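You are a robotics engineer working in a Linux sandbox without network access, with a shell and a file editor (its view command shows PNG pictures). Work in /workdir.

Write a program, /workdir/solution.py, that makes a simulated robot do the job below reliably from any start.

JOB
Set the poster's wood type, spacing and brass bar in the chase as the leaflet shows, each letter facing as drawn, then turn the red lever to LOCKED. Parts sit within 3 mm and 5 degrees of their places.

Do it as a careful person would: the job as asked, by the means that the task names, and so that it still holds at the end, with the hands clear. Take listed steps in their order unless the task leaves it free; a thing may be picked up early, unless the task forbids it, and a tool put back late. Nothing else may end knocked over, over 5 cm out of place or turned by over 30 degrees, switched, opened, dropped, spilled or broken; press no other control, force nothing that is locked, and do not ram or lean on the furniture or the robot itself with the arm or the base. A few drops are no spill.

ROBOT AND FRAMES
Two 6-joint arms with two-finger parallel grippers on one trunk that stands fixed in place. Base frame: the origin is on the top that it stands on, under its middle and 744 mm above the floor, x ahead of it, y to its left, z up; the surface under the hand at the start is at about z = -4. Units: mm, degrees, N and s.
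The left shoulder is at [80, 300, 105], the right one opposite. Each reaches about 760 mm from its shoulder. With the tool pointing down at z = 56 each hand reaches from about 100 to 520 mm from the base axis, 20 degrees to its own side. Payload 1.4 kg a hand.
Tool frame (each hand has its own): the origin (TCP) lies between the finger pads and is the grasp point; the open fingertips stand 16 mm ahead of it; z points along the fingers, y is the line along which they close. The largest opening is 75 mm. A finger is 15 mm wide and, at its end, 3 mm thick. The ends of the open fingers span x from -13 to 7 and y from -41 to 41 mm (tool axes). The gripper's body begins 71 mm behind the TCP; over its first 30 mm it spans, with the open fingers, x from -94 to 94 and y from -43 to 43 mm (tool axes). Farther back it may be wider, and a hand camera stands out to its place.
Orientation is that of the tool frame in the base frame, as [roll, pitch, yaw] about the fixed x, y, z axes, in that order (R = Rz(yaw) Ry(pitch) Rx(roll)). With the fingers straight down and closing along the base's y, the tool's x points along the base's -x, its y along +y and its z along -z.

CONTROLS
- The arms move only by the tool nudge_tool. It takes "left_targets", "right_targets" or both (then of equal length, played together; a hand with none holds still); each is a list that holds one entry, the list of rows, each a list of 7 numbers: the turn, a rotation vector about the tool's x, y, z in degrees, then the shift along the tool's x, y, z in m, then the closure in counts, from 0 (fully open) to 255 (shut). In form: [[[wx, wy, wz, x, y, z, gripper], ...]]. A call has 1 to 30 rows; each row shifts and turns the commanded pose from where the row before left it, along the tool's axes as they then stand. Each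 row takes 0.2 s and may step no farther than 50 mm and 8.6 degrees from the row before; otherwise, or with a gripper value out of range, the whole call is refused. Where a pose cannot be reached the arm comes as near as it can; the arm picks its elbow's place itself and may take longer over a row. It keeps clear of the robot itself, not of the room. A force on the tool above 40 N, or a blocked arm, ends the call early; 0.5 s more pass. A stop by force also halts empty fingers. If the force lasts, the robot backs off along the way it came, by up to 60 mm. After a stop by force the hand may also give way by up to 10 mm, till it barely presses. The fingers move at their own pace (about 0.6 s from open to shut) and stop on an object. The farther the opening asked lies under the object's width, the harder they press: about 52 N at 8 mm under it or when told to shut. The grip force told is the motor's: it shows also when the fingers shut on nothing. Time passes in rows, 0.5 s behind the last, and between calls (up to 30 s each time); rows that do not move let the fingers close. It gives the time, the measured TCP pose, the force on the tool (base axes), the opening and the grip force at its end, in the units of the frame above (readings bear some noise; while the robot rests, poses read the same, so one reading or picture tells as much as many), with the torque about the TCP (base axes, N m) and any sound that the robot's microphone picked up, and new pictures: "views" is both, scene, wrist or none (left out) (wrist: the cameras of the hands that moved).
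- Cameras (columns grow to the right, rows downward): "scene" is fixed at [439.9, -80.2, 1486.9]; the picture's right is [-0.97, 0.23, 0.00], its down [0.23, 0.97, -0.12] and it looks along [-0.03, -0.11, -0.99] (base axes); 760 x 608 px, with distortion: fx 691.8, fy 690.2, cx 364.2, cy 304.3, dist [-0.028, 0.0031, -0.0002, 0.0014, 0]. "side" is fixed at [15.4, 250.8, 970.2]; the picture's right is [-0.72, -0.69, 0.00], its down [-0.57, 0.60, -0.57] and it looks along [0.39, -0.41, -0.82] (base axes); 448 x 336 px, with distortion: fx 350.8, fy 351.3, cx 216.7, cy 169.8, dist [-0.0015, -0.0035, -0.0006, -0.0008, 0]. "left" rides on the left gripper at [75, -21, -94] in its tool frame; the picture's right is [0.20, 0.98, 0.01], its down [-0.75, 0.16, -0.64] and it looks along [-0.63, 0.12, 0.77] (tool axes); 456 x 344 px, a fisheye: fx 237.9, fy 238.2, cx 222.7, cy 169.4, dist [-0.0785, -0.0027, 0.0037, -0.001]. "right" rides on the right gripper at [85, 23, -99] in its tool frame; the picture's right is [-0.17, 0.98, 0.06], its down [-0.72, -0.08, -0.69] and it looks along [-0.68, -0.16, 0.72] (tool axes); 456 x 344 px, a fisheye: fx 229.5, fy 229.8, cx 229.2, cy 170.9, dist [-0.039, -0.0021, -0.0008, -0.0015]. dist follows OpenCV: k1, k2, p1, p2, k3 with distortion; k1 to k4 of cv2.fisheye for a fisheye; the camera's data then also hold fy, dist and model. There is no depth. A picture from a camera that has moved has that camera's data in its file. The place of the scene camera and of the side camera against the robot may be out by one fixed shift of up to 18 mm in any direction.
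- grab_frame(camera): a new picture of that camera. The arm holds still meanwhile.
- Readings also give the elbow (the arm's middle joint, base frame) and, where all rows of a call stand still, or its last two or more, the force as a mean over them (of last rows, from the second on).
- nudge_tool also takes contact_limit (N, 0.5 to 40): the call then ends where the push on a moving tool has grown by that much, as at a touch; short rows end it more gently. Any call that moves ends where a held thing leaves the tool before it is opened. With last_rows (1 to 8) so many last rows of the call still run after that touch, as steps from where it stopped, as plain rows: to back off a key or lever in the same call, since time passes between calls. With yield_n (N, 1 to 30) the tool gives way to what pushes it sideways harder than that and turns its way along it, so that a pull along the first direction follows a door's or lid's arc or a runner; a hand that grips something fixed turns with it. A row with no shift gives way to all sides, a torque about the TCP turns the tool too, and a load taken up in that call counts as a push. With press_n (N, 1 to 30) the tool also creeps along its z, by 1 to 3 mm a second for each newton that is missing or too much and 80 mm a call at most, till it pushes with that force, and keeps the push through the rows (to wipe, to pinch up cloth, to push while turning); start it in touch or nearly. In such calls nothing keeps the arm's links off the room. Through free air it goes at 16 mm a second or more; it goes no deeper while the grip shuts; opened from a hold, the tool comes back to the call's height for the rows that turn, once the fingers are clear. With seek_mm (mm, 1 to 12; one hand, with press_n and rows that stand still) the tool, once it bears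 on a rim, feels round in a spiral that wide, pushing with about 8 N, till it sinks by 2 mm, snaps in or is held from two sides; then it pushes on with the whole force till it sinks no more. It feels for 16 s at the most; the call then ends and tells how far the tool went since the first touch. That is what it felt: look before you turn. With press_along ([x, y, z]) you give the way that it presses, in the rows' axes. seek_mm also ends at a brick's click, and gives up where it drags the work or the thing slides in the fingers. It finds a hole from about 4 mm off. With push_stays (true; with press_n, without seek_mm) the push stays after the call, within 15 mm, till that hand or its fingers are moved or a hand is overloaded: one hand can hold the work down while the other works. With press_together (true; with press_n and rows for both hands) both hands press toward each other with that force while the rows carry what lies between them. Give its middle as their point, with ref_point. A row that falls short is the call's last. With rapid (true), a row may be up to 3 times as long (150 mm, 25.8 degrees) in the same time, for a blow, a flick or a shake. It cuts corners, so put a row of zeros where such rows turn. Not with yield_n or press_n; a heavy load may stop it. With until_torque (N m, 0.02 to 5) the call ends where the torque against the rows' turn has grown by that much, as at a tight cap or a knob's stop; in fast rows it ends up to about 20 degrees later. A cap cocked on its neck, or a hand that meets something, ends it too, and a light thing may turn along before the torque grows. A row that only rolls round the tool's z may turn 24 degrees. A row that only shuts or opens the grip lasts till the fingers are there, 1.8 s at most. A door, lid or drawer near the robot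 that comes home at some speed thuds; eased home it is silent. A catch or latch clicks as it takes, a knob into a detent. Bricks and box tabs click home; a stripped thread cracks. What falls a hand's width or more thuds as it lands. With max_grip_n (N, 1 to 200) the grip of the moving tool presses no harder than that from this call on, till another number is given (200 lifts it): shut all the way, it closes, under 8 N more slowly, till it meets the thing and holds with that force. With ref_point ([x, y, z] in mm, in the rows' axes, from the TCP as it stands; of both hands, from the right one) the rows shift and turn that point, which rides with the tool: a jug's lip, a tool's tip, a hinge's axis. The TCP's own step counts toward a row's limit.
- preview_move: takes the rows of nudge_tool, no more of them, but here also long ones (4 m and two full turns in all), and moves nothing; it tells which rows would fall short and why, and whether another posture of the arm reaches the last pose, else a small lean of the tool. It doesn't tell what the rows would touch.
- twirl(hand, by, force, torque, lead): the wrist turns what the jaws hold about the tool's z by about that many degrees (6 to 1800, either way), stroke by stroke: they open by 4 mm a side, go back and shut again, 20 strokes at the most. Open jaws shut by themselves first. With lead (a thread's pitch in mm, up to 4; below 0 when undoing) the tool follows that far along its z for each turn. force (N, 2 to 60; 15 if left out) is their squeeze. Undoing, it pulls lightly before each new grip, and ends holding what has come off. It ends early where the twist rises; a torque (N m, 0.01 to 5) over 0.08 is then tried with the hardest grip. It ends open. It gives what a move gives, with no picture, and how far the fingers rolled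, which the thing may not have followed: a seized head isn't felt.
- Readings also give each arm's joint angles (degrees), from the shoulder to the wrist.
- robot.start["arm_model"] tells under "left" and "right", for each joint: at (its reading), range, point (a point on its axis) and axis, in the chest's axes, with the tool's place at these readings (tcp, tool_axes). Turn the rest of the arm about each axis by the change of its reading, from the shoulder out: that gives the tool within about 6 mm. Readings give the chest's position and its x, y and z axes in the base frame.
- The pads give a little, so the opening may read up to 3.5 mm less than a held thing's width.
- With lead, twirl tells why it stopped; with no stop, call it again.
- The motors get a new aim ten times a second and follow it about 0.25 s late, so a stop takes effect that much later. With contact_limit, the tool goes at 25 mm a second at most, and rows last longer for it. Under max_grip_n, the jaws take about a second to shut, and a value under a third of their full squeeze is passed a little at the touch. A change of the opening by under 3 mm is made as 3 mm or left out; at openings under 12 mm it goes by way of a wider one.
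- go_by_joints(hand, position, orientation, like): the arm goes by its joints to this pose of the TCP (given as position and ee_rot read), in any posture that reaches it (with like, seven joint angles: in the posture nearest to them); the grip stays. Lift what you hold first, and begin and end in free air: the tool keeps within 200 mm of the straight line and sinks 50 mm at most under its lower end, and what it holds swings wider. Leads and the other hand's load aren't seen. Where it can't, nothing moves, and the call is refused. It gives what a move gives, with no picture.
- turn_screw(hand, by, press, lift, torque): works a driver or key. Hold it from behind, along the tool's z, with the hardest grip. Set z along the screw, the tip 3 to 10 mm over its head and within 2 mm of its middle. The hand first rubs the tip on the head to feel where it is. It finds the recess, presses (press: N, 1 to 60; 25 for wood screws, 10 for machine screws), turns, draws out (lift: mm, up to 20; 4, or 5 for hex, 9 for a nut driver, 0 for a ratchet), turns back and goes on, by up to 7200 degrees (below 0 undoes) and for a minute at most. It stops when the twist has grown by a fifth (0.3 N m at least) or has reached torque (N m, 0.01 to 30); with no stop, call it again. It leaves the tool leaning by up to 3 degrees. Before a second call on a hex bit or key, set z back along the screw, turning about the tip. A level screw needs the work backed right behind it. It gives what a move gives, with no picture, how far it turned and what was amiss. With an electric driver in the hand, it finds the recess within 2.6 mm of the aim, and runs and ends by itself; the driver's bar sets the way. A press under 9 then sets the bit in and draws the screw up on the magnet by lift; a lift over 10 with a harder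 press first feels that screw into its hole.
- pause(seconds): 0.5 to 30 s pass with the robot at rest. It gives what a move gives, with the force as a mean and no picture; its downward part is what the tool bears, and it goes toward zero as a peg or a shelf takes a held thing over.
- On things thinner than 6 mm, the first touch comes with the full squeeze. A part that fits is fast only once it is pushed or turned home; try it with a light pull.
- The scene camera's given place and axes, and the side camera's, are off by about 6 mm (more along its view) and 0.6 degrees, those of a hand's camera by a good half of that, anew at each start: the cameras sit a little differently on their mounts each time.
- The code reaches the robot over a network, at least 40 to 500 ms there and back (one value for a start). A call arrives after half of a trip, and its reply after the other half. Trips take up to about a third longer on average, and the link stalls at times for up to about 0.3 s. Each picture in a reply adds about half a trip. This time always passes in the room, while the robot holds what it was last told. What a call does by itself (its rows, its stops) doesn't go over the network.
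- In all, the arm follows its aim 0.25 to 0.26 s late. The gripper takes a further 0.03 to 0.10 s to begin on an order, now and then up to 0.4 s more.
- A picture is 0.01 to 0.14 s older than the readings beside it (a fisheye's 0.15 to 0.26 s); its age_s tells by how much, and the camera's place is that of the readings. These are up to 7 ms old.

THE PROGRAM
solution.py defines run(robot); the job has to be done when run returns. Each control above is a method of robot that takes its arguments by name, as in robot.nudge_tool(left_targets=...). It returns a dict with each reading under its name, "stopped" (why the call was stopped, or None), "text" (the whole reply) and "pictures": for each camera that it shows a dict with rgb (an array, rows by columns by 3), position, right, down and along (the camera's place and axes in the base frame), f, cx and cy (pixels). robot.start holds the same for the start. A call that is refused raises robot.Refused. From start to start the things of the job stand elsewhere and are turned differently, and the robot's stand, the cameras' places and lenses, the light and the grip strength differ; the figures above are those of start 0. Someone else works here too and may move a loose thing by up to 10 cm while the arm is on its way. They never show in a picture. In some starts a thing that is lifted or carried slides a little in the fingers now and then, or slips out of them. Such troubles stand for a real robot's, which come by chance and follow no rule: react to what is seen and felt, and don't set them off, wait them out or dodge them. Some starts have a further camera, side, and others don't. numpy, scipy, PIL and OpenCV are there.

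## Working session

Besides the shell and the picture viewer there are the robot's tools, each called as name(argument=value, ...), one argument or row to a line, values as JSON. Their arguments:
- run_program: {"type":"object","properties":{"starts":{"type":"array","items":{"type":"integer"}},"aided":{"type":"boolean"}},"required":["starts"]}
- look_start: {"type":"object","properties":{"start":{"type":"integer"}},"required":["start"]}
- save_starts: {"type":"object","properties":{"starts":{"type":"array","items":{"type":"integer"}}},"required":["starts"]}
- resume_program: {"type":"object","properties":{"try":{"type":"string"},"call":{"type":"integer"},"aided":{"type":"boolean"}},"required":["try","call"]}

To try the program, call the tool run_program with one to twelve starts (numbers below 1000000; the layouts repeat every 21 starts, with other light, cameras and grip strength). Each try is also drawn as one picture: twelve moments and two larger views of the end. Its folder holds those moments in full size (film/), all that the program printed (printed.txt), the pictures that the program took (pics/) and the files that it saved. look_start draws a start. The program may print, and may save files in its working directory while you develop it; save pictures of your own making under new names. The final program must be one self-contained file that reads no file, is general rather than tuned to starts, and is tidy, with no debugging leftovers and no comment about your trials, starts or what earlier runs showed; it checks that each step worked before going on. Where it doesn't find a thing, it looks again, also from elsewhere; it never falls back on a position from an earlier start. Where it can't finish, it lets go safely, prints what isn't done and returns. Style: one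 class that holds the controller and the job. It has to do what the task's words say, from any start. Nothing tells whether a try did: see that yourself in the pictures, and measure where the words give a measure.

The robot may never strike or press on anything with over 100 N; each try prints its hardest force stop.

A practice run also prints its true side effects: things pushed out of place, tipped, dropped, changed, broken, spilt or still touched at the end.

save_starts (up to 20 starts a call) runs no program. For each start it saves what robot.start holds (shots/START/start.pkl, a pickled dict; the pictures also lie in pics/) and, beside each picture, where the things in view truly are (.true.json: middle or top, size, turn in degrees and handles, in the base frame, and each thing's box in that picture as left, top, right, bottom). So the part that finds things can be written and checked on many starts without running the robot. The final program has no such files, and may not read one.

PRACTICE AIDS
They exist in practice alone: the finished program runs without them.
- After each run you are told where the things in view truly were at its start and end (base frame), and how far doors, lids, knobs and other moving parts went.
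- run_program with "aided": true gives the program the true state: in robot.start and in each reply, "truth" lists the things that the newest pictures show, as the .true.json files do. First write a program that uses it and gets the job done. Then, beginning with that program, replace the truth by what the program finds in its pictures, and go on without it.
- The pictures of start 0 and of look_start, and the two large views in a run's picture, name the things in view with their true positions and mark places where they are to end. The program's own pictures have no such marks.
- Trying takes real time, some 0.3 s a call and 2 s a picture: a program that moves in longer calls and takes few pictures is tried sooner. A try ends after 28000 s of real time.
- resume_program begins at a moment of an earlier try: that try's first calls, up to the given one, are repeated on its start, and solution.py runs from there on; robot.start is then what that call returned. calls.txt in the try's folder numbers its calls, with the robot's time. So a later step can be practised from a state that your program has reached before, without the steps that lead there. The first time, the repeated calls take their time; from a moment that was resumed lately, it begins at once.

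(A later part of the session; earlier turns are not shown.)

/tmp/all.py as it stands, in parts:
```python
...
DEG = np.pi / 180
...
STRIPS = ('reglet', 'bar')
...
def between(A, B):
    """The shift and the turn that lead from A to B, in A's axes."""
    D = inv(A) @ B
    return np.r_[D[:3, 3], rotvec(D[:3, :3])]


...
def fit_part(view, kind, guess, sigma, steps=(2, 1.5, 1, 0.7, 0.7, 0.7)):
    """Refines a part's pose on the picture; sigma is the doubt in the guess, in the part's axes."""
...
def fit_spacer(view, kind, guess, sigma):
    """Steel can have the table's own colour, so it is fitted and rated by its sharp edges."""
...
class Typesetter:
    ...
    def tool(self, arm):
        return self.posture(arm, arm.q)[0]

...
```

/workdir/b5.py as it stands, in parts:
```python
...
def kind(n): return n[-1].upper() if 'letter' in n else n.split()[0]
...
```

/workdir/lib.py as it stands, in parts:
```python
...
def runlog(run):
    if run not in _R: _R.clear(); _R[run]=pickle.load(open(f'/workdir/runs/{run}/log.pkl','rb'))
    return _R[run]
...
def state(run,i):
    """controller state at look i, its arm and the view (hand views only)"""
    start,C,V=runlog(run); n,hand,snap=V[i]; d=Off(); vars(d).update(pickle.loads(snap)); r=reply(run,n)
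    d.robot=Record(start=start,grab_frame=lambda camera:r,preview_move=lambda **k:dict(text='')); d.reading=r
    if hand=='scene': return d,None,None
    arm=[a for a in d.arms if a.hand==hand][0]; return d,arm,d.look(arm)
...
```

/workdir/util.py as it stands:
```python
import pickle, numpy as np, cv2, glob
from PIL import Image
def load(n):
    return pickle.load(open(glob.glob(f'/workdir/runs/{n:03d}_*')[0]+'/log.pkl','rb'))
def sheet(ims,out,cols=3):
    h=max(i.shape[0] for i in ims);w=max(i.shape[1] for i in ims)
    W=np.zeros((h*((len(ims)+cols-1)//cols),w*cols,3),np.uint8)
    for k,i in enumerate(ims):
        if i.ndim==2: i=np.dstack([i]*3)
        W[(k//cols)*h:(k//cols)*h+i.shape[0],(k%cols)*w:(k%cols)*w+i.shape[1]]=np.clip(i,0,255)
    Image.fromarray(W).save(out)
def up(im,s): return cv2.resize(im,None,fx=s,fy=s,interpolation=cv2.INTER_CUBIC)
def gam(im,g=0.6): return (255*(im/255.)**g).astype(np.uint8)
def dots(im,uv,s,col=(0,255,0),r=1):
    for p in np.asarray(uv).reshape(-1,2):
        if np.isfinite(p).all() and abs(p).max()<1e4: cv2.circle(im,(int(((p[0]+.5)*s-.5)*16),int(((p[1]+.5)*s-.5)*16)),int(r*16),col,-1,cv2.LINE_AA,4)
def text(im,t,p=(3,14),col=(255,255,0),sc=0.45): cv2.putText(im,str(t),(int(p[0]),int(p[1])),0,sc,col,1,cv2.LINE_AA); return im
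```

```bash
cd /workdir && cat src/p6_job.py | tail -c +29400; cat src/p9_tail.py; cat dev.py 2>/dev/null || cat src/dev.py; cat build.sh lg.sh; ./lg.sh 020_30 620 690 260
```

```text
VOT * self.scale
            self.lever = np.arctan2(pad[1], pad[0]) % (2 * np.pi)
            say('LEVER', self.lever / DEG, yaw_of(self.tool(arm) @ inv(hold)) % (2 * np.pi) / DEG, norm(pad), effort)
            effort += 3 * (self.lever - before < 3 * DEG)
        self.relax(arm)
        self.grip(arm, 22)
        self.rise(arm)
        self.sight_lever(self.look_at(PIVOT * self.scale)[1])
        self.locked = self.lever > LOCKED - 8 * DEG

    # ----------------------------------------------------------------- job

    def recover(self):
        """Gets the hands empty and up after a step that went wrong."""
        for arm in self.arms:
            if arm.parked:
                continue
            self.relax(arm)
            lost = arm.load and arm.width < arm.load.width - 6
            if lost:
                arm.load = None
            if not arm.load and arm.opening == 0 and arm.width > 3:
                self.grip(arm, min(arm.width + 10, WIDEST))
            self.rise(arm)
            if arm.load:
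                hold = inv(arm.load.seat)
                place = next((pose for pose in self.free_places(arm.load, [arm]) if self.reaches(arm, pose @ hold, WIDEST)), None)
                if place is None:
                    raise RuntimeError(f'there is no place to lay the {arm.load.kind}')
                self.put_down(arm, place)
            if lost:
                self.survey()

    def next_step(self):
        strays = [part for part in self.loose if (np.abs(part.pose[:2, 3]) < INNER * self.scale).all()]
        if strays:
            return self.move(strays)
        for line in self.lines:
            for slot in line:
                if not slot.part:
                    return self.move(self.find(slot.kind), slot)
            if not all(slot.home for slot in line):
                return self.push_home(line)
        return self.turn_lever()

    def progress(self):
        return sum(bool(slot.part) + slot.home for slot in self.slots)

    def work(self):
        best, tries, trouble = 0, 0, None
        while not self.locked:
            try:
                if trouble:
                    self.recover()
                trouble = None
                self.next_step()
            except (RuntimeError, self.robot.Refused) as error:
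                trouble = error
                say('TROUBLE', error)
            best, tries = (self.progress(), 0) if self.progress() > best else (best, tries + 1)
            if tries > 11:
                raise RuntimeError(trouble or 'a step does not succeed')

    def run(self):
        try:
            self.find_workplace()
            self.lay_out()
            self.survey()
            self.work()
        except (RuntimeError, self.robot.Refused) as error:
            undone = [slot.kind for slot in self.slots if not slot.home]
            print(f'Stopped: {error}. Not set: {", ".join(undone)}. The lever is not locked.')
        for arm in self.arms:
            with contextlib.suppress(RuntimeError, self.robot.Refused):
                self.recover()
                self.park(arm)



def run(robot):
    Typesetter(robot).run()


# ===================== development hooks (not part of the final program)
import pickle, time, traceback
DEBUG = None; T0 = time.time()
np.set_printoptions(suppress=True, linewidth=200, precision=2)
LOG = open('log.txt', 'w'); VIEWS = []; CALLS = []
def say(*a): print(len(CALLS), *a, file=LOG, flush=True)
def P(T): return '(%.1f %.1f %.1f y%.1f t%.1f)' % (*T[:3, 3], yaw_of(T) / DEG, np.arccos(min(abs(T[2, 2]), 1)) / DEG)
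class Tap:
    def __init__(s, r): s.r = r; s.start = r.start; s.Refused = r.Refused; s.t = 0
    def __getattr__(s, n):
        def f(**k):
            if time.time() - T0 > 3000: raise SystemError('dev time limit')
            t = time.time(); out = getattr(s.r, n)(**k); s.t += time.time() - t
            CALLS.append((n, k, out)); return out
        return f
def snapshot(s):
    return pickle.dumps({k: v for k, v in vars(s).items() if k not in ('robot', 'reading')})
_fe = fit_edges
def fit_edges(view, camera, edges, sigma, reaches):
    f = _fe(view, camera, edges, sigma, reaches); d = between(camera, f.pose)
    say('   edges', edges.__name__, f.hits, '%.2f' % f.share, d[:3], d[3:] / DEG); return f
class Dev(Typesetter):
    def send(s, arm, poses, views='none'):
        g = arm.goal
        try: super().send(arm, poses, views)
        finally: say('      mv', arm.hand[0], len(poses), 'T' if s.touching else '', P(s.tool(arm)), s.tool(arm)[:3, 3] - s.posture(arm, g)[0][:3, 3], 'dq', (arm.q - g) / DEG, 'bias [] e%.0f' % (arm.q[2] / DEG), 'w', arm.width, s.reading[arm.hand + '_ft_force'], s.reading['stopped'] or '', *[l for l in s.reading['text'].split('\n') if not l.startswith(('left_', 'right_', 'chest', 't:', 'left joints', 'right joints', 'truth'))]); s.touching = True
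    touching = True
    def follow(s, arm, path, touching=False):
        s.touching = touching; super().follow(arm, path, touching)
    def look(s, arm):
        v = super().look(arm); VIEWS.append((len(CALLS), arm.hand, snapshot(s))); say('  look', len(VIEWS) - 1, arm.hand); return v
    def overhead(s, pose):
        v = super().overhead(pose); VIEWS.append((len(CALLS), 'scene', snapshot(s))); say('  look', len(VIEWS) - 1, 'scene'); return v
    def calibrate(s, arm, d):
        super().calibrate(arm, d); say('  cal', arm.hand, len(arm.sightings), arm.errors[:3], arm.errors[3:] / DEG, '%.4f' % s.scale)
    def take_in(s, view, *a, **k):
        old = list(s.loose); r = super().take_in(view, *a, **k)
        say('  take_in', len(s.loose), 'gone', *[p.kind + P(p.pose) for p in old if not any(p is o for o in s.loose)], 'new', *[p.kind + P(p.pose) for p in s.loose if not any(p is o for o in old)]); return r
    def refit(s, view, part):
        f = super().refit(view, part); say('   refit', part.kind, F(f, part.pose)); return f
    def inspect(s, arm, view, part):
        super().inspect(arm, view, part); say(' INSPECT', part.kind, P(part.pose), 'fix', s.tool(arm)[:3, 3] - (inv(arm.fix) @ s.tool(arm))[:3, 3])
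    def plan(s, part, slot=None):
        t = time.time(); r = super().plan(part, slot)
        say('PLAN', part.kind, P(part.pose), r and (r[0].hand, r[1].side, r[1].skew, r[1].tilt, '%.1f' % r[1].cost, r[1].seat[:3, 3], r[2] is not None and P(r[2])), '%.1fs' % (time.time() - t), 't', s.reading['t']); return r
    def plan_shove(s, part):
        t = time.time(); r = super().plan_shove(part)
        say('SHOVE', part.kind, P(part.pose), r and (r[0].hand, s.from_foot(r[0], part.pose[:3, 3]), P(part.pose @ r[1]), r[2]), '%.1fs' % (time.time() - t)); return r
    def plan_drag(s, part):
        t = time.time(); r = super().plan_drag(part)
        say('DRAG', part.kind, P(part.pose), r and (r[0].hand, r[1].side, r[1].skew, r[1].tilt, P(r[2])), '%.1fs' % (time.time() - t)); return r
    def sight_load(s, arm, view):
        seat = arm.load.seat
        try: return super().sight_load(arm, view)
        finally: say(' LOAD', arm.load.kind, F(LAST[0], s.tool(arm) @ seat), 'w %.1f' % (arm.width - arm.load.width))
    def let_go(s, arm, rest, *a):
        d = between(rest, s.tool(arm) @ arm.load.seat); say(' DOWN', arm.load.kind, d[:3], d[3:] / DEG); super().let_go(arm, rest, *a)
    def push(s, slot, *a):
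        s.felt = None; super().push(slot, *a); say(' PUSHED', slot.kind, '%.1f' % (s.felt[0] - slot.pose[0, 3] + s.box(slot.part)[1][1] + 2), 'z %.1f' % s.felt[2])
    def line(s, arm, tool, **k):
        super().line(arm, tool, **k)
        if k.get('force') is not None: s.felt = apply(s.tool(arm), PAD); s.felt[2] -= apply(tool, PAD)[2]
def F(f, T):
    if f is None: return 'none'
    d = between(T, f.pose); return '%s %s mis %.2f hue %.2f shown %.2f %s' % (d[:3], d[3:] / DEG, f.misfit, f.hue_misfit, f.shown, 'ok' if plausible(f) else 'BAD')
_fp, LAST = fit_part, [None]
def fit_part(*a, **k):
    LAST[0] = _fp(*a, **k); return LAST[0]
def run(robot):
    t = time.time(); tap = Tap(robot); d = Dev(tap)
    try: job(d)
    except Exception: say(traceback.format_exc()); print(traceback.format_exc()[-600:])
    say('time %.0f in calls %.0f sim %s' % (time.time() - t, tap.t, d.reading['t']))
    for n, k, out in CALLS:
        for p in out.get('pictures', {}).values(): p['rgb'] = cv2.imencode('.png', p['rgb'])[1]
    pickle.dump((robot.start, CALLS, VIEWS), open('log.pkl', 'wb'))
def job(d): d.run()
#!/bin/bash
cd /workdir; cat src/p*.py dev.py "$@" > solution.py; python3 -m py_compile solution.py
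python3 chk.py
#!/bin/bash
# lg.sh run_start from to : compact log
awk -v a=$2 -v b=$3 '$1>=a && $1<=b' runs/${1/_/_start}/log.txt | sed -E 's/ dq \[[^]]*\] bias \[[^]]*\]//; s/ +/ /g; s/\[ /[/g' | cut -c1-${4:-150}
620 mv r 6 (117.8 -248.1 59.8 y80.5 t0.9) [-1.11 0.43 -2.79] e66 w 12.8 [-0.2, 0.2, -3.9] 
622 mv r 27 (-62.1 -81.2 59.9 y-89.6 t6.6) [2.08 -1.44 0.23] e125 w 12.8 [2.5, -1.1, -2.6] 
623 mv r 2 T (-62.2 -81.2 59.9 y-89.6 t6.6) [-0.1 0.01 -0. ] e125 w 12.8 [0.9, -0.4, -2.1] 
623 look 81 right
623 edges chase_edges 80 1.00 [-0.31 -0.25 -0.5 ] [0.16 -0.01 0.18]
623 LOAD bar [-1.11 -0.37 -0.77] [-0.08 6.46 -0.14] mis 0.19 hue 0.14 shown 0.92 ok w -0.2
624 mv r 8 (-49.0 -21.9 54.5 y-90.0 t0.8) [0.05 -1.09 -0.59] e126 w 12.8 [-2.0, -0.4, -3.3] 
625 mv r 1 (-50.8 -19.8 54.0 y-89.8 t0.8) [-1.56 -0.02 -1.12] e126 w 12.8 [-2.4, -0.4, -4.3] 
626 mv r 3 (-49.0 -19.6 35.5 y-89.9 t0.5) [0.19 0.18 0.51] e129 w 12.8 [0.3, -0.5, -1.6] 
627 mv r 3 T (-48.9 -35.2 32.4 y-90.8 t2.4) [0.3 -0.48 -0.7 ] e129 w 12.8 [-0.5, 0.9, -2.1] 
628 mv r 9 T (-47.8 -30.6 25.4 y-90.6 t7.3) [1.2 -0.97 7.09] e130 w 12.8 [0.2, -2.8, 8.9] 
628 DOWN bar [7.9 1.69 1.15] [0.2 -0.85 -0.6 ]
629 mv r 1 T (-47.9 -30.3 26.3 y-90.5 t7.2) [-0.09 0.21 0.92] e130 w 12.8 [1.1, 0.7, -1.3] 
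630 mv r 3 T (-51.8 -30.2 26.2 y-90.3 t7.1) [-3.91 -0.12 0.82] e130 w 21.6 [0.0, 0.8, -1.1] 
631 mv r 6 (-51.7 -30.1 67.8 y-90.5 t7.1) [0.1 -0.05 1.05] e123 w 21.8 [0.1, 0.3, -1.4] 
632 mv r 2 T (-51.1 -30.1 69.0 y-90.4 t7.1) [0.58 0.05 1.21] e122 w 75.1 [0.6, 0.0, -0.5] 
632 look 82 right
632 edges chase_edges 81 0.95 [-0.19 0.43 0.21] [0.02 0.07 0.02]
632 refit bar [3.41 -1.86 0.11] [-0.01 0.36 -0.96] mis 0.13 hue 0.08 shown 0.96 ok
633 mv r 8 (-66.0 23.6 49.7 y-90.1 t0.4) [-0.18 -1.22 1.48] e130 w 0.0 [1.7, 0.6, 0.6] 
634 mv r 4 (-65.1 25.6 21.1 y-90.1 t0.2) [0.97 0.18 -0.42] e134 w 0.0 [-0.9, -1.4, 1.7] 
635 mv r 4 T (-53.0 25.7 21.9 y-90.5 t0.6) [-13.5 0.07 -4.82] e131 w 0.0 [-4.4, 1.5, 0.0] 
636 mv r 3 (-60.5 25.4 21.2 y-90.0 t0.4) [-1.56 0.4 -0.29] e133 w 0.0 [2.0, 1.3, -0.3] 
637 mv r 4 (-59.2 25.2 48.0 y-90.0 t0.1) [0.03 -0.68 -0.26] e128 w 0.0 [0.0, -0.1, -0.8] 
637 PUSHED bar -0.4 z 0.4
638 mv r 10 (-61.7 -49.9 46.4 y-90.3 t0.3) [-0.62 0.21 -1.89] e129 w 0.0 [-3.5, 0.8, -1.2] 
639 mv r 4 (-61.3 -49.8 20.7 y-90.3 t0.4) [-0.16 0.53 -0.77] e133 w 0.0 [1.0, 0.2, 0.2] 
640 mv r 3 T (-53.6 -50.1 23.2 y-90.8 t0.8) [-14.08 0.89 -3.85] e131 w 0.0 [-2.8, -1.6, 0.3] 
641 mv r 3 (-61.3 -49.7 22.6 y-90.3 t0.2) [-1.64 -0.29 1.15] e133 w 0.0 [0.0, 0.3, -0.8] 
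642 mv r 4 (-58.0 -50.9 47.8 y-89.9 t0.2) [1.65 -0.79 -0.45] e128 w 0.0 [0.3, 1.3, -1.1] 
642 PUSHED bar -1.0 z 1.7
643 mv r 2 (-58.1 -51.0 58.5 y-89.9 t0.4) [-0.04 -0.08 0.84] e126 w 74.9 [0.5, -0.6, -1.3] 
645 mv r 9 (-5.6 -22.5 72.4 y-30.4 t0.3) [-0.92 1.35 -0.07] e104 w 74.9 [-3.5, -1.0, -1.1] 
646 mv r 2 T (-5.5 -22.6 72.4 y-30.4 t0.2) [0.09 -0.11 -0.01] e104 w 74.9 [-1.6, -1.2, -1.2] 
646 look 83 right
646 edges chase_edges 98 0.97 [-0.31 -0.17 -0.24] [-0.01 0.02 0.24]
646 refit bar [-3.83 1.76 -0.89] [-0.75 0.88 3.81] mis 0.19 hue 0.17 shown 0.84 ok
648 mv r 3 (-36.6 -30.8 73.1 y-44.1 t0.2) [1.7 0.32 0.6 ] e113 w 74.9 [2.5, 1.5, 0.6] 
649 mv r 2 T (-36.7 -31.3 73.9 y-44.3 t0.3) [-0.04 -0.49 0.81] e113 w 74.9 [1.5, 0.8, 0.5] 
649 look 84 right
651 mv r 5 (-83.5 22.0 70.2 y-59.3 t0.6) [0.52 -0.95 1.4 ] e125 w 22.1 [1.9, 0.0, 0.4] 
652 mv r 4 (-86.2 23.4 41.0 y-59.3 t0.2) [-1.79 -0.36 -0.87] e130 w 22.1 [0.8, -0.6, 1.4] 
653 mv r 2 (-84.7 23.9 26.0 y-59.5 t0.3) [-0.09 -0.57 -0.83] e133 w 22.1 [-0.3, -0.3, 1.6] 
654 mv r 3 T (-84.1 24.4 25.6 y-59.7 t0.2) [0.47 0.95 -0.4 ] e133 w 8.1 [1.7, -0.1, 1.2] 
655 mv r 4 T (-89.1 20.2 25.6 y-46.0 t0.3) [0.89 1.14 -1.21] e132 w 8.1 [-0.3, 1.5, -0.3] 
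655 LEVER 132.66781497259657 134.0308785856696 28.088796425185524 0
656 mv r 4 T (-92.9 15.7 25.5 y-33.9 t0.2) [0.87 0.93 -1.36] e131 w 8.1 [-3.4, -2.2, 0.5] 
656 LEVER 145.0409722978414 146.12704300760763 27.905523830478447 0
657 mv r 4 T (-95.7 10.6 25.6 y-21.7 t0.3) [0.66 1.2 -1.24] e131 w 8.1 [-0.1, -0.1, 2.0] 
657 LEVER 157.12680307207756 158.33373027703 27.90756595560708 0
658 mv r 4 T (-97.5 4.7 25.6 y-9.4 t0.3) [0.27 0.96 -1.26] e131 w 8.1 [-1.0, 0.9, 1.0] 
658 LEVER 169.97463890066015 170.63406288655904 28.009489625164242 0
659 mv r 4 T (-97.6 -1.3 25.6 y3.7 t0.3) [0.28 1.07 -1.23] e130 w 8.1 [-0.6, -1.7, 1.4] 
659 LEVER 182.67916979117012 183.74114973239992 27.748914441291394 0
660 mv r 4 T (-96.7 -7.5 25.7 y16.4 t0.1) [0.03 0.89 -1.13] e130 w 8.1 [2.0, 0.0, 0.9] 
660 LEVER 195.89519606736863 196.44811189390703 27.80977108375528 0
661 mv r 4 T (-94.3 -13.2 25.8 y29.4 t0.3) [-0.16 0.95 -1.09] e131 w 8.1 [4.4, 1.6, -0.1] 
661 LEVER 208.9494593293901 209.35888654386076 27.684570042780283 0
662 mv r 4 T (-91.0 -18.3 25.6 y42.5 t0.3) [-0.68 0.83 -1.24] e131 w 8.1 [1.2, -0.3, -0.4] 
662 LEVER 221.62148674485124 222.4598807914618 27.988628147108347 0
663 mv r 4 T (-86.3 -22.6 25.6 y55.2 t0.4) [-0.67 0.38 -1.25] e132 w 8.1 [1.8, -1.3, -0.3] 
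663 LEVER 235.0239418862315 235.1698543481801 28.052317539659004 0
664 mv r 4 T (-84.0 -23.9 25.7 y62.4 t0.6) [-4.19 2.02 -1.18] e132 w 8.3 [3.1, 0.4, 0.8] 
664 LEVER 240.256919910855 242.36483598448038 27.90564338679774 0
665 mv r 1 T (-83.8 -23.9 25.6 y62.7 t0.6) [-4.19 2.07 -1.2 ] e132 w 8.5 [2.3, 1.3, -0.3] 
665 LEVER 240.71525577896372 242.67064543233448 27.80617945230677 0
666 mv r 1 T (-83.1 -24.5 25.9 y63.0 t0.6) [-12.11 6.18 -4.43] e132 w 8.5 [-2.8, 2.1, -4.3] 
666 LEVER 242.7494187864379 243.01424392476764 27.96435580470962 3
667 mv r 1 T (-82.7 -24.8 26.2 y63.4 t0.6) [-20.72 10.91 -8.16] e132 w 8.6 [-2.5, 3.9, -3.6] 
667 LEVER 243.72470620769855 243.4175939595281 28.108930703808706 6
668 mv r 1 T (-82.4 -25.3 26.3 y63.9 t0.5) [-29.19 14.79 -12.53] e132 w 8.8 [-7.4, 4.0, -8.7] 
668 LEVER 244.7481843701418 243.9456708460345 28.372580318243653 9
669 mv r 1 T (-81.8 -26.5 26.4 y64.5 t0.4) [-37.4 17.47 -17.35] e132 w 8.8 [-6.5, 5.4, -9.8] 
669 LEVER 246.75365564527158 244.5234456625979 29.231607810047237 12
670 mv r 2 T (-83.9 -23.7 25.5 y61.2 t0.9) [-2.04 2.72 -0.88] e132 w 8.1 [-0.4, 0.3, 2.2] 
671 mv r 3 T (-82.2 -25.1 25.8 y63.5 t0.8) [-0.37 1.35 -0.54] e132 w 22.1 [1.0, -0.3, -0.1] 
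672 mv r 4 (-81.8 -24.9 57.1 y63.4 t0.9) [0.39 0.17 -0.56] e127 w 22.1 [-0.9, -0.3, -1.9] 
674 mv r 5 (-37.9 31.3 70.0 y44.9 t0.1) [-0.07 0.16 -2.47] e109 w 74.5 [-1.9, -2.4, -1.6] 
675 mv r 2 T (-37.5 31.7 69.6 y44.7 t0.1) [0.45 0.45 -0.4 ] e109 w 74.5 [-1.4, -0.9, 0.9] 
675 look 85 right
676 mv r 1 T (-37.5 32.0 69.8 y44.7 t0.2) [0.19 -0.31 0.12] e109 w 74.5 [0.5, 0.7, -0.1] 
678 mv r 23 (-443.2 -285.3 115.1 y-125.1 t3.8) [-0.14 2.87 -1.56] e93 w 74.5 [0.6, 1.1, -0.8] 
680 mv l 1 (-376.3 820.2 118.3 y115.6 t4.0) [-0.2 -0.74 -1.66] e92 w 57.4 [0.8, -1.2, -0.2] 
680 time 1424 in calls 1241 sim 1332.2
```

```bash
cd /workdir && export OMP_NUM_THREADS=1 && cat vw.py lib.py; python3 vw.py 020_30 623 632 646 675; grep -h "LOAD \(bar\|reglet\)" runs/02*/log.txt runs/019*/log.txt | sed -E 's/ +/ /g'
```

```text
from lib import *
import sys
ims=[]
for a in sys.argv[1:]:
    if '_' in a: run=a.replace('_','_start'); V=runlog(run)[2]; continue
    i=min(range(len(V)),key=lambda k:abs(V[k][0]-int(a))); d,arm,v=state(run,i)
    if arm is None:
        v=d.overhead(rescaled(d.scene,d.scale)); d2=state(run,min(i+1,len(V)-1))[0]; ims.append(show(v,d2.parts())); continue
    if norm(d.tool(arm)[:2,3])<130: d.sight_chase(arm,v)
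    ps=d.parts()+([Record(kind=arm.load.kind,pose=d.tool(arm)@arm.load.seat)] if arm.load else [])
    ps=[p for p in ps if norm((p.pose-d.tool(arm))[:2,3])<90]
    ims.append(text(show(v,ps,hid=False)[20:250,80:380].copy(),V[i][0]))
sheet(ims,'v/a.png',min(4,len(ims)))
import glob
_s=''.join(open(_f).read() for _f in sorted(glob.glob('/workdir/src/p*.py'))); open('/tmp/all.py','w').write(_s); exec(compile(_s,'/tmp/all.py','exec')); say=print
from util import load,sheet,up,gam,dots,text,pickle
np.set_printoptions(suppress=True,linewidth=200,precision=2)
SCALE={0:1.143,1:1.044,2:1.028,3:1.12,4:.982,5:1.029,6:1.143,7:1.081,8:.994,9:1.093,10:1.071}
DEBUG=[0]
def P(T): return '(%.1f %.1f %.1f y%.1f t%.1f)' % (*T[:3, 3], yaw_of(T) / DEG, np.arccos(min(abs(T[2, 2]), 1)) / DEG)
_R={}
def runlog(run):
    if run not in _R: _R.clear(); _R[run]=pickle.load(open(f'/workdir/runs/{run}/log.pkl','rb'))
    return _R[run]
def reply(run,n):
    out=dict(runlog(run)[1][n-1][2]); out['pictures']={k:{**p,'rgb':cv2.imdecode(p['rgb'],1)} for k,p in out.get('pictures',{}).items()}; return out
class Off(Typesetter):
    def __init__(s): pass
    def follow(s,*a,**k): pass
    def send(s,*a,**k): pass
    def park(s,*a,**k): pass
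def state(run,i):
    """controller state at look i, its arm and the view (hand views only)"""
    start,C,V=runlog(run); n,hand,snap=V[i]; d=Off(); vars(d).update(pickle.loads(snap)); r=reply(run,n)
    d.robot=Record(start=start,grab_frame=lambda camera:r,preview_move=lambda **k:dict(text='')); d.reading=r
    if hand=='scene': return d,None,None
    arm=[a for a in d.arms if a.hand==hand][0]; return d,arm,d.look(arm)
def show(v,parts=(),s=1,hid=True):
    im=np.clip(v.image*190,0,255).astype(np.uint8)
    if hid: im[v.hidden]=im[v.hidden]*[.6,.8,.6]+[0,30,0]
    im=up(im,s) if s!=1 else im
    for p in parts:
        c=box_corners((p.pose,HALF[p.kind]*v.scale)); uv=(pixels(v,dense(c[4:],6))+.5)*s-.5
        cv2.polylines(im,[(uv*16).astype(np.int32)],True,(0,0,255),1,cv2.LINE_AA,4); text(im,p.kind[:3],uv.max(0),(255,0,0))
    return im
256 LOAD reglet [-0.69 0.04 -0.66] [ 0.06 0.65 -0.16] mis 0.17 hue 0.11 shown 0.83 ok w -0.9
450 LOAD reglet [ 0.04 -0.06 0.25] [-0.13 0.63 -0.3 ] mis 0.12 hue 0.09 shown 0.84 ok w -0.9
625 LOAD bar [ 0.25 0.04 -0.9 ] [ 0.02 0.62 -0.15] mis 0.16 hue 0.10 shown 0.80 ok w -0.1
259 LOAD reglet [ 0.42 -0.15 -0.76] [ 0.1 -0.94 -0.31] mis 0.09 hue 0.07 shown 0.75 ok w -1.0
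525 LOAD reglet [ 0.51 -0.27 0.22] [-0.07 0.31 -0.02] mis 0.09 hue 0.06 shown 0.76 ok w -1.0
720 LOAD bar [2.49 0.15 0.08] [-0.04 -2.53 0.12] mis 0.13 hue 0.09 shown 0.68 ok w -0.4
257 LOAD reglet [ 1.05 -0.41 -0.41] [-0.33 -2.62 0.28] mis 0.05 hue 0.04 shown 0.70 ok w -0.9
450 LOAD reglet [ 1.16 -0.28 -0.29] [-0.39 -2.11 0.44] mis 0.08 hue 0.06 shown 0.70 ok w -0.9
720 LOAD bar [ 4.75 -1.74 -5.84] [ 0.3 -12.31 0.15] mis 0.35 hue 0.41 shown 0.66 BAD w -0.3
734 LOAD bar [2.51 0.53 2.02] [ 0.15 -2.88 0.61] mis 0.11 hue 0.16 shown 0.62 ok w -0.3
750 LOAD bar [-1.2 1.23 0.48] [ 0.03 1.42 -0.1 ] mis 0.25 hue 0.14 shown 0.78 ok w -0.1
222 LOAD reglet [ 0.53 -0.23 -0.94] [-0.31 -1.43 0.35] mis 0.06 hue 0.04 shown 0.71 ok w -1.0
1137 LOAD reglet [-0.01 -0.51 0.59] [-0. -1.12 0.17] mis 0.08 hue 0.06 shown 0.71 ok w -1.0
1329 LOAD bar [-0.69 0.28 -0.04] [-0.01 1.24 0.04] mis 0.30 hue 0.22 shown 0.61 BAD w -0.4
246 LOAD reglet [0.06 0.09 0.05] [-0.46 -1.47 -0.04] mis 0.06 hue 0.07 shown 0.82 ok w -0.8
264 LOAD reglet [ 0.94 0.06 -0.35] [-0.06 -2.23 0.53] mis 0.13 hue 0.10 shown 0.85 ok w -0.8
622 LOAD reglet [-1.2 0.17 -1.05] [-0.01 0.15 0. ] mis 0.11 hue 0.10 shown 0.86 ok w -0.8
840 LOAD bar [-1.66 0.33 -0.88] [ 0.03 -1.1 0.01] mis 0.28 hue 0.15 shown 0.86 ok w -0.2
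232 LOAD reglet [-0.93 0.41 0.05] [0.1 1.5 0.21] mis 0.08 hue 0.06 shown 0.74 ok w -1.0
439 LOAD reglet [ 1.36 -0.3 -0.69] [-0.16 -1.19 0.15] mis 0.08 hue 0.08 shown 0.79 ok w -0.8
624 LOAD bar [-1.22 0.58 1.87] [ 0.11 -1.92 0.04] mis 0.23 hue 0.15 shown 0.80 ok w -0.2
635 LOAD bar [ 6.05 0.99 -0.29] [-0.02 -3.19 -0.3 ] mis 0.16 hue 0.11 shown 0.83 ok w -0.2
653 LOAD bar [-0.92 -0.85 -0.72] [-0.09 1.79 0.14] mis 0.11 hue 0.10 shown 0.83 ok w -0.4
272 LOAD reglet [-0.08 -0.12 -1.25] [-0.12 -0.5 -0.04] mis 0.14 hue 0.09 shown 0.82 ok w -1.0
459 LOAD reglet [-0.98 0.6 -1.35] [ 0.08 0.94 -0.06] mis 0.04 hue 0.04 shown 0.74 ok w -1.0
882 LOAD bar [-0.04 0.3 0.06] [-0.01 0.71 0. ] mis 0.27 hue 0.20 shown 0.59 ok w -0.4
253 LOAD reglet [ 0.3 0.13 -0.89] [-0.14 0.83 -0.28] mis 0.13 hue 0.11 shown 0.87 ok w -0.9
419 LOAD reglet [-1.75 0.23 -1.13] [ 0.01 0.91 -0.03] mis 0.13 hue 0.11 shown 0.84 ok w -0.9
623 LOAD bar [-1.11 -0.37 -0.77] [-0.08 6.46 -0.14] mis 0.19 hue 0.14 shown 0.92 ok w -0.2
317 LOAD reglet [ 0.26 0.02 -0.16] [ 0.15 -0.66 -0.02] mis 0.10 hue 0.09 shown 0.74 ok w -0.9
567 LOAD reglet [-1.36 -0.11 -0.91] [-0.09 1.92 -0.1 ] mis 0.10 hue 0.06 shown 0.73 ok w -0.9
740 LOAD bar [ 0.7 0.14 -0.01] [ 0.07 -1.42 -0.16] mis 0.16 hue 0.09 shown 0.81 ok w -0.6
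364 LOAD reglet [ 0.04 0.17 -0.59] [ 0.1 -0.68 -0.34] mis 0.06 hue 0.06 shown 0.74 ok w -0.8
574 LOAD reglet [-1.53 -0.33 -0.99] [ 0. 1.72 -0.18] mis 0.09 hue 0.05 shown 0.72 ok w -1.0
760 LOAD bar [ 0.6 0.57 -0.06] [ 0.06 -0.38 0.19] mis 0.16 hue 0.10 shown 0.83 ok w -0.4
762 LOAD reglet [-0.34 0.09 -1.23] [ 0.05 0.11 -0.19] mis 0.16 hue 0.11 shown 0.84 ok w -0.9
978 LOAD reglet [ 0.24 0.04 -0.19] [-0.18 0.84 -0.3 ] mis 0.13 hue 0.09 shown 0.84 ok w -0.9
275 LOAD reglet [ 1.15 -0.68 -2.03] [-0.01 -0.5 0.26] mis 0.07 hue 0.06 shown 0.80 ok w -1.0
469 LOAD reglet [-0.49 0.53 -0.32] [0.23 0.87 0.3 ] mis 0.08 hue 0.05 shown 0.71 ok w -1.0
691 LOAD bar [-0.92 1.07 0.01] [ 0.07 1.5 -0.01] mis 0.22 hue 0.13 shown 0.82 ok w -0.3
432 LOAD reglet [-0.39 0.18 -0.86] [0.27 2.78 0.19] mis 0.05 hue 0.04 shown 0.69 ok w -1.1
726 LOAD reglet [-0.02 0.29 -1.31] [0.31 1.59 0.1 ] mis 0.05 hue 0.04 shown 0.70 ok w -1.1
1327 LOAD bar [ 0.47 -0.32 -1.73] [-0.05 0.45 -0.18] mis 0.09 hue 0.10 shown 0.75 ok w -0.2
251 LOAD reglet [ 0.56 -0.29 -0.03] [-0.5 -0.44 -0.02] mis 0.06 hue 0.07 shown 0.82 ok w -0.8
270 LOAD reglet [ 1.44 -0.07 -1.57] [-0.08 -0.17 0.25] mis 0.11 hue 0.09 shown 0.85 ok w -1.1
597 LOAD reglet [-1.09 0.23 -1.28] [-0.04 0.2 -0.07] mis 0.11 hue 0.11 shown 0.86 ok w -0.8
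240 LOAD reglet [-0.03 -0.08 0.09] [-0.15 -1.39 0.5 ] mis 0.07 hue 0.05 shown 0.73 ok w -1.0
608 LOAD reglet [ 1.13 -0.12 -0.45] [-0.13 -2.4 0.44] mis 0.10 hue 0.07 shown 0.72 ok w -1.2
843 LOAD bar [-1.57 0.48 -0.21] [ 0.03 -0.85 -0.03] mis 0.26 hue 0.16 shown 0.84 ok w -0.5
248 LOAD reglet [ 0.19 -0.85 -0.79] [-0.14 0.3 -0.01] mis 0.05 hue 0.04 shown 0.73 ok w -0.8
268 LOAD reglet [-0.07 -0.37 0.92] [-0.15 -0.12 0.16] mis 0.08 hue 0.06 shown 0.76 ok w -0.8
574 LOAD reglet [-0.21 0.53 -1.23] [ 0.21 0.79 -0.05] mis 0.06 hue 0.04 shown 0.76 ok w -0.8
837 LOAD bar [-1.35 0.81 -0.62] [-0.06 0.85 -0.32] mis 0.24 hue 0.15 shown 0.86 ok w -0.0
```

View /workdir/v/a.png

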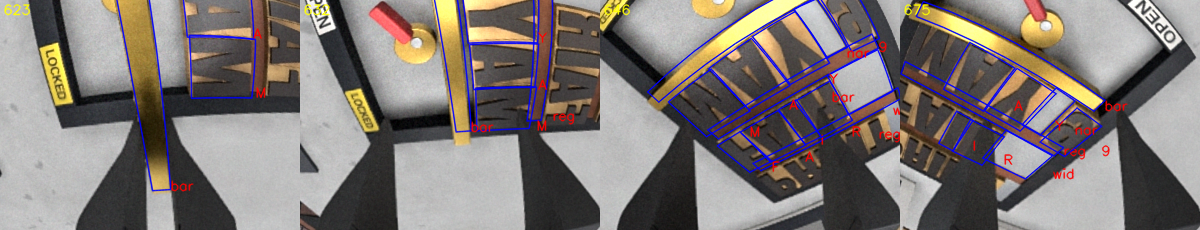

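```bash
cd /workdir && export OMP_NUM_THREADS=1 && grep -H "DOWN \(bar\|reglet\)" runs/020*/log.txt runs/019*/log.txt | sed -E 's/ +/ /g; s/runs\///; s/\/log.txt//; s/_start/_/' | awk '{printf "%s | ", $0} NR%2==0 {print ""}'; echo
cat > t_load.py <<'E'
from lib import *
import sys,os
for run in sorted(os.path.basename(p) for n in sys.argv[1:] for p in glob.glob(f'runs/{n}_*')):
    if not os.path.exists(f'runs/{run}/log.pkl'): continue
    V=runlog(run)[2]
    for i,(n,hand,snap) in enumerate(V):
        if hand=='scene': continue
        a=[a for a in pickle.loads(snap)['arms'] if a.hand==hand][0]
        if not a.load or a.load.kind not in STRIPS: continue
        d,arm,v=state(run,i); part,tool=arm.load,d.tool(arm)
        sigma = np.r_[np.abs(part.seat[:3, :3].T) @ (5, 0.5, 0.5), np.abs(part.seat[:3, :3].T) @ (0.003, 0.06, 0.003)]
        out=[]
        for f in (fit_part(v, part.kind, tool @ part.seat, sigma, (3, 3, 2, 1.5, 1, 0.7, 0.7, 0.7)), fit_spacer(v,part.kind,tool@part.seat,sigma)):
            x=between(tool@part.seat,f.pose); out.append('x%5.1f z%5.1f p%5.1f m%.2f'%(x[0],x[2],x[4]/DEG,f.misfit))
        print(run.replace('_start','_'),n,hand[0],part.kind[:3],'%4.0f'%part.seat[0,3],*out,sep=' | ')
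E
python3 t_load.py 019 020
```

```text
020_21:261 DOWN reglet [ 2.7 1.47 -1.64] [ 0.35 0.3 -0.03] | 020_21:454 DOWN reglet [ 1.49 -0.03 -1.82] [-0.08 0.14 -0.31] | 
020_21:630 DOWN bar [ 0.96 -0.25 -4.4 ] [0.01 0.45 0.16] | 020_23:263 DOWN reglet [ 1.54 -1.23 1.21] [-0.09 0.14 -0.24] | 
020_23:530 DOWN reglet [ 3.45 -1.02 -1.41] [-0.43 -0.12 -0.32] | 020_23:728 DOWN bar [2.8 2.61 1.89] [-0.58 0.36 -0.56] | 
020_24:261 DOWN reglet [2.04 1.05 1.14] [ 0.22 0.41 -0.21] | 020_24:455 DOWN reglet [0.65 1.24 2.36] [ 0.39 0.79 -0.17] | 
020_24:736 DOWN bar [-5.19 -0.2 -2.99] [ 0.06 1.09 -0.09] | 020_24:754 DOWN bar [-1.07 -0.52 -3.53] [0.19 0.71 0.13] | 
020_25:227 DOWN reglet [ 2.11 -0.64 0.16] [-0.16 0.38 -0.1 ] | 020_25:1142 DOWN reglet [ 0.43 0.75 -0.78] [ 0.04 0.26 -0.52] | 
020_25:1335 DOWN bar [ 2.63 0.17 -0.94] [ 0.24 -0.11 -0.15] | 020_27:248 DOWN reglet [ 0.14 -0.61 -0.18] [-0.33 -0.24 -0.05] | 
020_27:268 DOWN reglet [1.91 1.58 0.51] [ 0.61 0.25 -0.42] | 020_27:629 DOWN reglet [ 1.79 5.68 -0.01] [ 1.62 -0.08 -0.12] | 
020_27:845 DOWN bar [-2.42 1.18 -1.94] [ 0.06 0.46 -0.29] | 020_28:236 DOWN reglet [ 0.95 2.49 -1.31] [0.59 0.6 0.31] | 
020_28:443 DOWN reglet [ 0.73 0.79 -0.05] [ 0.49 0.02 -0.29] | 020_28:637 DOWN bar [ 1.13 -0.56 -1.41] [-0.48 -0.67 -0.04] | 
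020_28:658 DOWN bar [ 1.46 -0.38 -3.09] [0.03 0.11 0.01] | 020_29:276 DOWN reglet [ 2.21 -2.4 0.73] [-0.14 -0.26 -0.38] | 
020_29:464 DOWN reglet [ 0.01 4.77 -1.43] [ 0.82 1.01 -0.41] | 020_29:887 DOWN bar [ 1.38 0.02 -0.84] [-0.06 0.28 -0.1 ] | 
020_30:257 DOWN reglet [ 0.11 0.03 -0.4 ] [-0.05 1.01 0.01] | 020_30:424 DOWN reglet [ 2.57 2.71 -1.91] [ 0.59 -0.15 -0.09] | 
020_30:628 DOWN bar [7.9 1.69 1.15] [ 0.2 -0.85 -0.6 ] | 020_31:322 DOWN reglet [ 1.92 -0.77 1.23] [ 0.1 0.19 -0.43] | 
020_31:573 DOWN reglet [ 2.17 0.06 -1.12] [-0.16 0.42 -0.2 ] | 020_31:745 DOWN bar [ 1.24 -1.33 -0.11] [ 0.06 0.02 -0.51] | 
019_10:368 DOWN reglet [ 1.08 -1.07 1.64] [-0.13 0.35 -0.06] | 019_10:580 DOWN reglet [ 1.93 -0.26 -0.59] [ 0.02 0.51 -0.23] | 
019_10:766 DOWN bar [ 2.45 -1.21 -3.35] [-0.15 -0.13 -0.37] | 019_21:767 DOWN reglet [ 3.21 2.63 -1.68] [ 0.39 0.1 -0.14] | 
019_21:982 DOWN reglet [ 1.21 -0.64 -1.38] [-0.06 0.47 -0.18] | 019_22:280 DOWN reglet [ 1.79 -0.71 -1.24] [ 0.26 -0.13 -0.17] | 
019_22:473 DOWN reglet [ 0.71 1.01 -0.82] [0.46 0.43 0.14] | 019_22:695 DOWN bar [ 2.06 -0.31 -2.19] [ 0.14 -0.49 -0.04] | 
019_26:438 DOWN reglet [2.3 6.83 1.23] [ 0.85 0.81 -0.27] | 019_26:731 DOWN reglet [ 2.63 5.85 -0.47] [ 0.85 0.16 -0.4 ] | 
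019_26:1333 DOWN bar [ 2.91 -1.02 -1.25] [ 0.48 -0.13 -0.42] | 019_27:253 DOWN reglet [ 0.67 0.87 -1.3 ] [-0.06 -0.33 -0.18] | 
019_27:276 DOWN reglet [0.86 2.75 0.41] [ 0.6 0.63 -0.27] | 019_27:601 DOWN reglet [ 1.62 5.59 -0.43] [ 1.26 0.16 -0.11] | 
019_4:244 DOWN reglet [ 1.96 -0.46 -0.73] [-0.07 0.08 -0.11] | 019_4:613 DOWN reglet [0.64 1.7 0.7 ] [ 0.77 0.31 -0.38] | 
019_4:847 DOWN bar [ 3.14 -0.17 -1.42] [ 0.1 -0.6 0.07] | 019_6:250 DOWN reglet [-0.19 0.51 -3.26] [ 0.22 0.2 -0.13] | 
019_6:274 DOWN reglet [ 1.44 2.85 -0.51] [ 0.67 0.24 -0.56] | 019_6:579 DOWN reglet [ 1.78 6.5 -1.24] [ 1.32 0.23 -0.34] | 
019_6:844 DOWN bar [-0.79 0.81 -0.82] [ 0.07 0.6 -0.34] | 
019_10 | 364 | l | reg |    0 | x  0.0 z -0.6 p -0.7 m0.06 | x  0.6 z  0.1 p -1.7 m0.03
019_10 | 574 | l | reg |   -1 | x -1.5 z -1.0 p  1.7 m0.09 | x -1.3 z  0.0 p  2.2 m0.03
019_10 | 760 | l | bar |   23 | x  0.6 z -0.1 p -0.4 m0.16 | x  0.1 z -0.1 p  0.2 m0.06
019_21 | 762 | r | reg |    1 | x -0.3 z -1.2 p  0.1 m0.16 | x -0.4 z -0.1 p  0.1 m0.02
019_21 | 978 | r | reg |    1 | x  0.2 z -0.2 p  0.8 m0.13 | x  0.1 z -0.2 p -0.2 m0.01
019_22 | 275 | r | reg |    1 | x  1.1 z -2.0 p -0.5 m0.07 | x  0.9 z -0.2 p -1.4 m0.09
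019_22 | 469 | r | reg |    0 | x -0.5 z -0.3 p  0.9 m0.08 | x -0.6 z -0.2 p  0.0 m0.02
019_22 | 691 | r | bar |   23 | x -0.9 z  0.0 p  1.5 m0.22 | x -1.0 z  0.1 p  0.3 m0.02
019_26 | 432 | r | reg |    0 | x -0.4 z -0.9 p  2.8 m0.05 | x -0.1 z -0.0 p  3.1 m0.01
019_26 | 726 | r | reg |    0 | x -0.0 z -1.3 p  1.6 m0.05 | x  0.3 z  0.0 p  3.1 m0.01
019_26 | 1327 | l | bar |  -22 | x  0.5 z -1.7 p  0.4 m0.09 | x  0.5 z -0.2 p -2.2 m0.08
019_27 | 251 | l | reg |    1 | x  0.6 z -0.0 p -0.4 m0.06 | x  1.0 z  0.0 p  0.1 m0.01
019_27 | 270 | r | reg |    1 | x  1.4 z -1.6 p -0.2 m0.11 | x  2.0 z  0.0 p -1.2 m0.05
019_27 | 597 | r | reg |    1 | x -1.1 z -1.3 p  0.2 m0.11 | x -0.8 z -0.0 p  1.3 m0.06
019_4 | 240 | r | reg |   -0 | x -0.0 z  0.1 p -1.4 m0.07 | x -0.2 z -0.1 p -3.3 m0.03
019_4 | 608 | r | reg |    0 | x  1.1 z -0.4 p -2.4 m0.10 | x  1.6 z -0.2 p -3.3 m0.03
019_4 | 843 | r | bar |   23 | x -1.6 z -0.2 p -0.8 m0.26 | x -0.1 z -0.2 p -0.9 m0.03
019_6 | 248 | l | reg |    1 | x  0.2 z -0.8 p  0.3 m0.05 | x  0.3 z  0.1 p  0.2 m0.20
019_6 | 268 | r | reg |    2 | x -0.1 z  0.9 p -0.1 m0.08 | x -0.0 z  0.1 p -0.0 m0.03
019_6 | 574 | r | reg |    0 | x -0.2 z -1.2 p  0.8 m0.06 | x -0.1 z -0.2 p  1.6 m0.02
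019_6 | 837 | r | bar |   23 | x -1.3 z -0.6 p  0.9 m0.24 | x -0.1 z  0.5 p  0.5 m0.08
020_21 | 256 | r | reg |    0 | x -0.7 z -0.7 p  0.7 m0.17 | x -0.7 z -0.1 p  0.9 m0.01
020_21 | 450 | r | reg |    0 | x  0.0 z  0.2 p  0.6 m0.12 | x -0.1 z -0.1 p -0.2 m0.02
020_21 | 625 | r | bar |  -23 | x  0.3 z -0.9 p  0.6 m0.16 | x  0.5 z  0.0 p -0.8 m0.03
020_23 | 259 | l | reg |    1 | x  0.4 z -0.8 p -0.9 m0.09 | x  0.9 z -0.0 p -2.3 m0.05
020_23 | 525 | l | reg |    1 | x  0.5 z  0.2 p  0.3 m0.09 | x  0.1 z -0.3 p  3.0 m0.04
020_23 | 720 | r | bar |  -30 | x  2.5 z  0.1 p -2.5 m0.13 | x -1.4 z -1.2 p  0.5 m0.09
020_24 | 257 | r | reg |    1 | x  1.1 z -0.4 p -2.6 m0.05 | x  0.9 z -0.1 p -1.7 m0.05
020_24 | 450 | r | reg |    0 | x  1.2 z -0.3 p -2.1 m0.08 | x  3.0 z -0.2 p -1.7 m0.04
020_24 | 720 | r | bar |  -33 | x  4.7 z -5.8 p-12.3 m0.35 | x  4.7 z -0.2 p -2.7 m0.26
020_24 | 734 | r | bar |  -33 | x  2.5 z  2.0 p -2.9 m0.11 | x  1.2 z -0.2 p -3.7 m0.43
020_24 | 750 | r | bar |   24 | x -1.2 z  0.5 p  1.4 m0.25 | x  0.2 z  0.2 p -0.3 m0.02
020_25 | 222 | r | reg |    0 | x  0.5 z -0.9 p -1.4 m0.06 | x  0.0 z  0.1 p -3.7 m0.03
020_25 | 1137 | r | reg |    0 | x -0.0 z  0.6 p -1.1 m0.08 | x  1.1 z  0.0 p -0.1 m0.03
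020_25 | 1329 | r | bar |  -21 | x -0.7 z -0.0 p  1.2 m0.30 | x -0.9 z -0.1 p  0.7 m0.03
020_27 | 246 | l | reg |    1 | x  0.1 z  0.1 p -1.5 m0.06 | x  0.5 z -0.2 p  0.4 m0.02
020_27 | 264 | r | reg |   -0 | x  0.9 z -0.4 p -2.2 m0.13 | x  1.2 z -0.1 p -1.5 m0.04
020_27 | 622 | r | reg |   -0 | x -1.2 z -1.0 p  0.1 m0.11 | x -1.0 z  0.0 p  1.7 m0.06
020_27 | 840 | r | bar |  -19 | x -1.7 z -0.9 p -1.1 m0.28 | x  2.5 z -0.1 p  0.6 m0.08
020_28 | 232 | r | reg |    1 | x -0.9 z  0.1 p  1.5 m0.08 | x -0.5 z  0.1 p  3.2 m0.01
020_28 | 439 | r | reg |    1 | x  1.4 z -0.7 p -1.2 m0.08 | x  1.5 z -0.7 p -1.4 m0.07
020_28 | 624 | r | bar |   20 | x -1.2 z  1.9 p -1.9 m0.23 | x  0.6 z -0.2 p -0.7 m0.01
020_28 | 635 | r | bar |   20 | x  6.0 z -0.3 p -3.2 m0.16 | x  0.0 z  0.5 p -0.5 m0.03
020_28 | 653 | r | bar |   22 | x -0.9 z -0.7 p  1.8 m0.11 | x  0.0 z  0.1 p  1.9 m0.05
020_29 | 272 | l | reg |    0 | x -0.1 z -1.2 p -0.5 m0.14 | x -0.2 z -0.2 p -1.6 m0.02
020_29 | 459 | r | reg |    1 | x -1.0 z -1.3 p  0.9 m0.04 | x -1.0 z -0.5 p  0.8 m0.02
020_29 | 882 | r | bar |  -21 | x -0.0 z  0.1 p  0.7 m0.27 | x  0.0 z  0.1 p -1.0 m0.02
020_30 | 253 | r | reg |    2 | x  0.3 z -0.9 p  0.8 m0.13 | x -0.0 z -0.1 p -3.5 m0.04
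020_30 | 419 | r | reg |  -14 | x -1.7 z -1.1 p  0.9 m0.13 | x -1.6 z -0.2 p  0.0 m0.03
020_30 | 623 | r | bar |   23 | x -1.1 z -0.8 p  6.5 m0.19 | x  4.9 z  0.4 p  3.6 m0.05
020_31 | 317 | l | reg |    1 | x  0.3 z -0.2 p -0.7 m0.10 | x  0.5 z -0.0 p -1.3 m0.04
020_31 | 567 | l | reg |    0 | x -1.4 z -0.9 p  1.9 m0.10 | x -1.4 z -0.0 p  2.3 m0.02
020_31 | 740 | l | bar |   22 | x  0.7 z -0.0 p -1.4 m0.16 | x -0.1 z -0.6 p -2.5 m0.02
```

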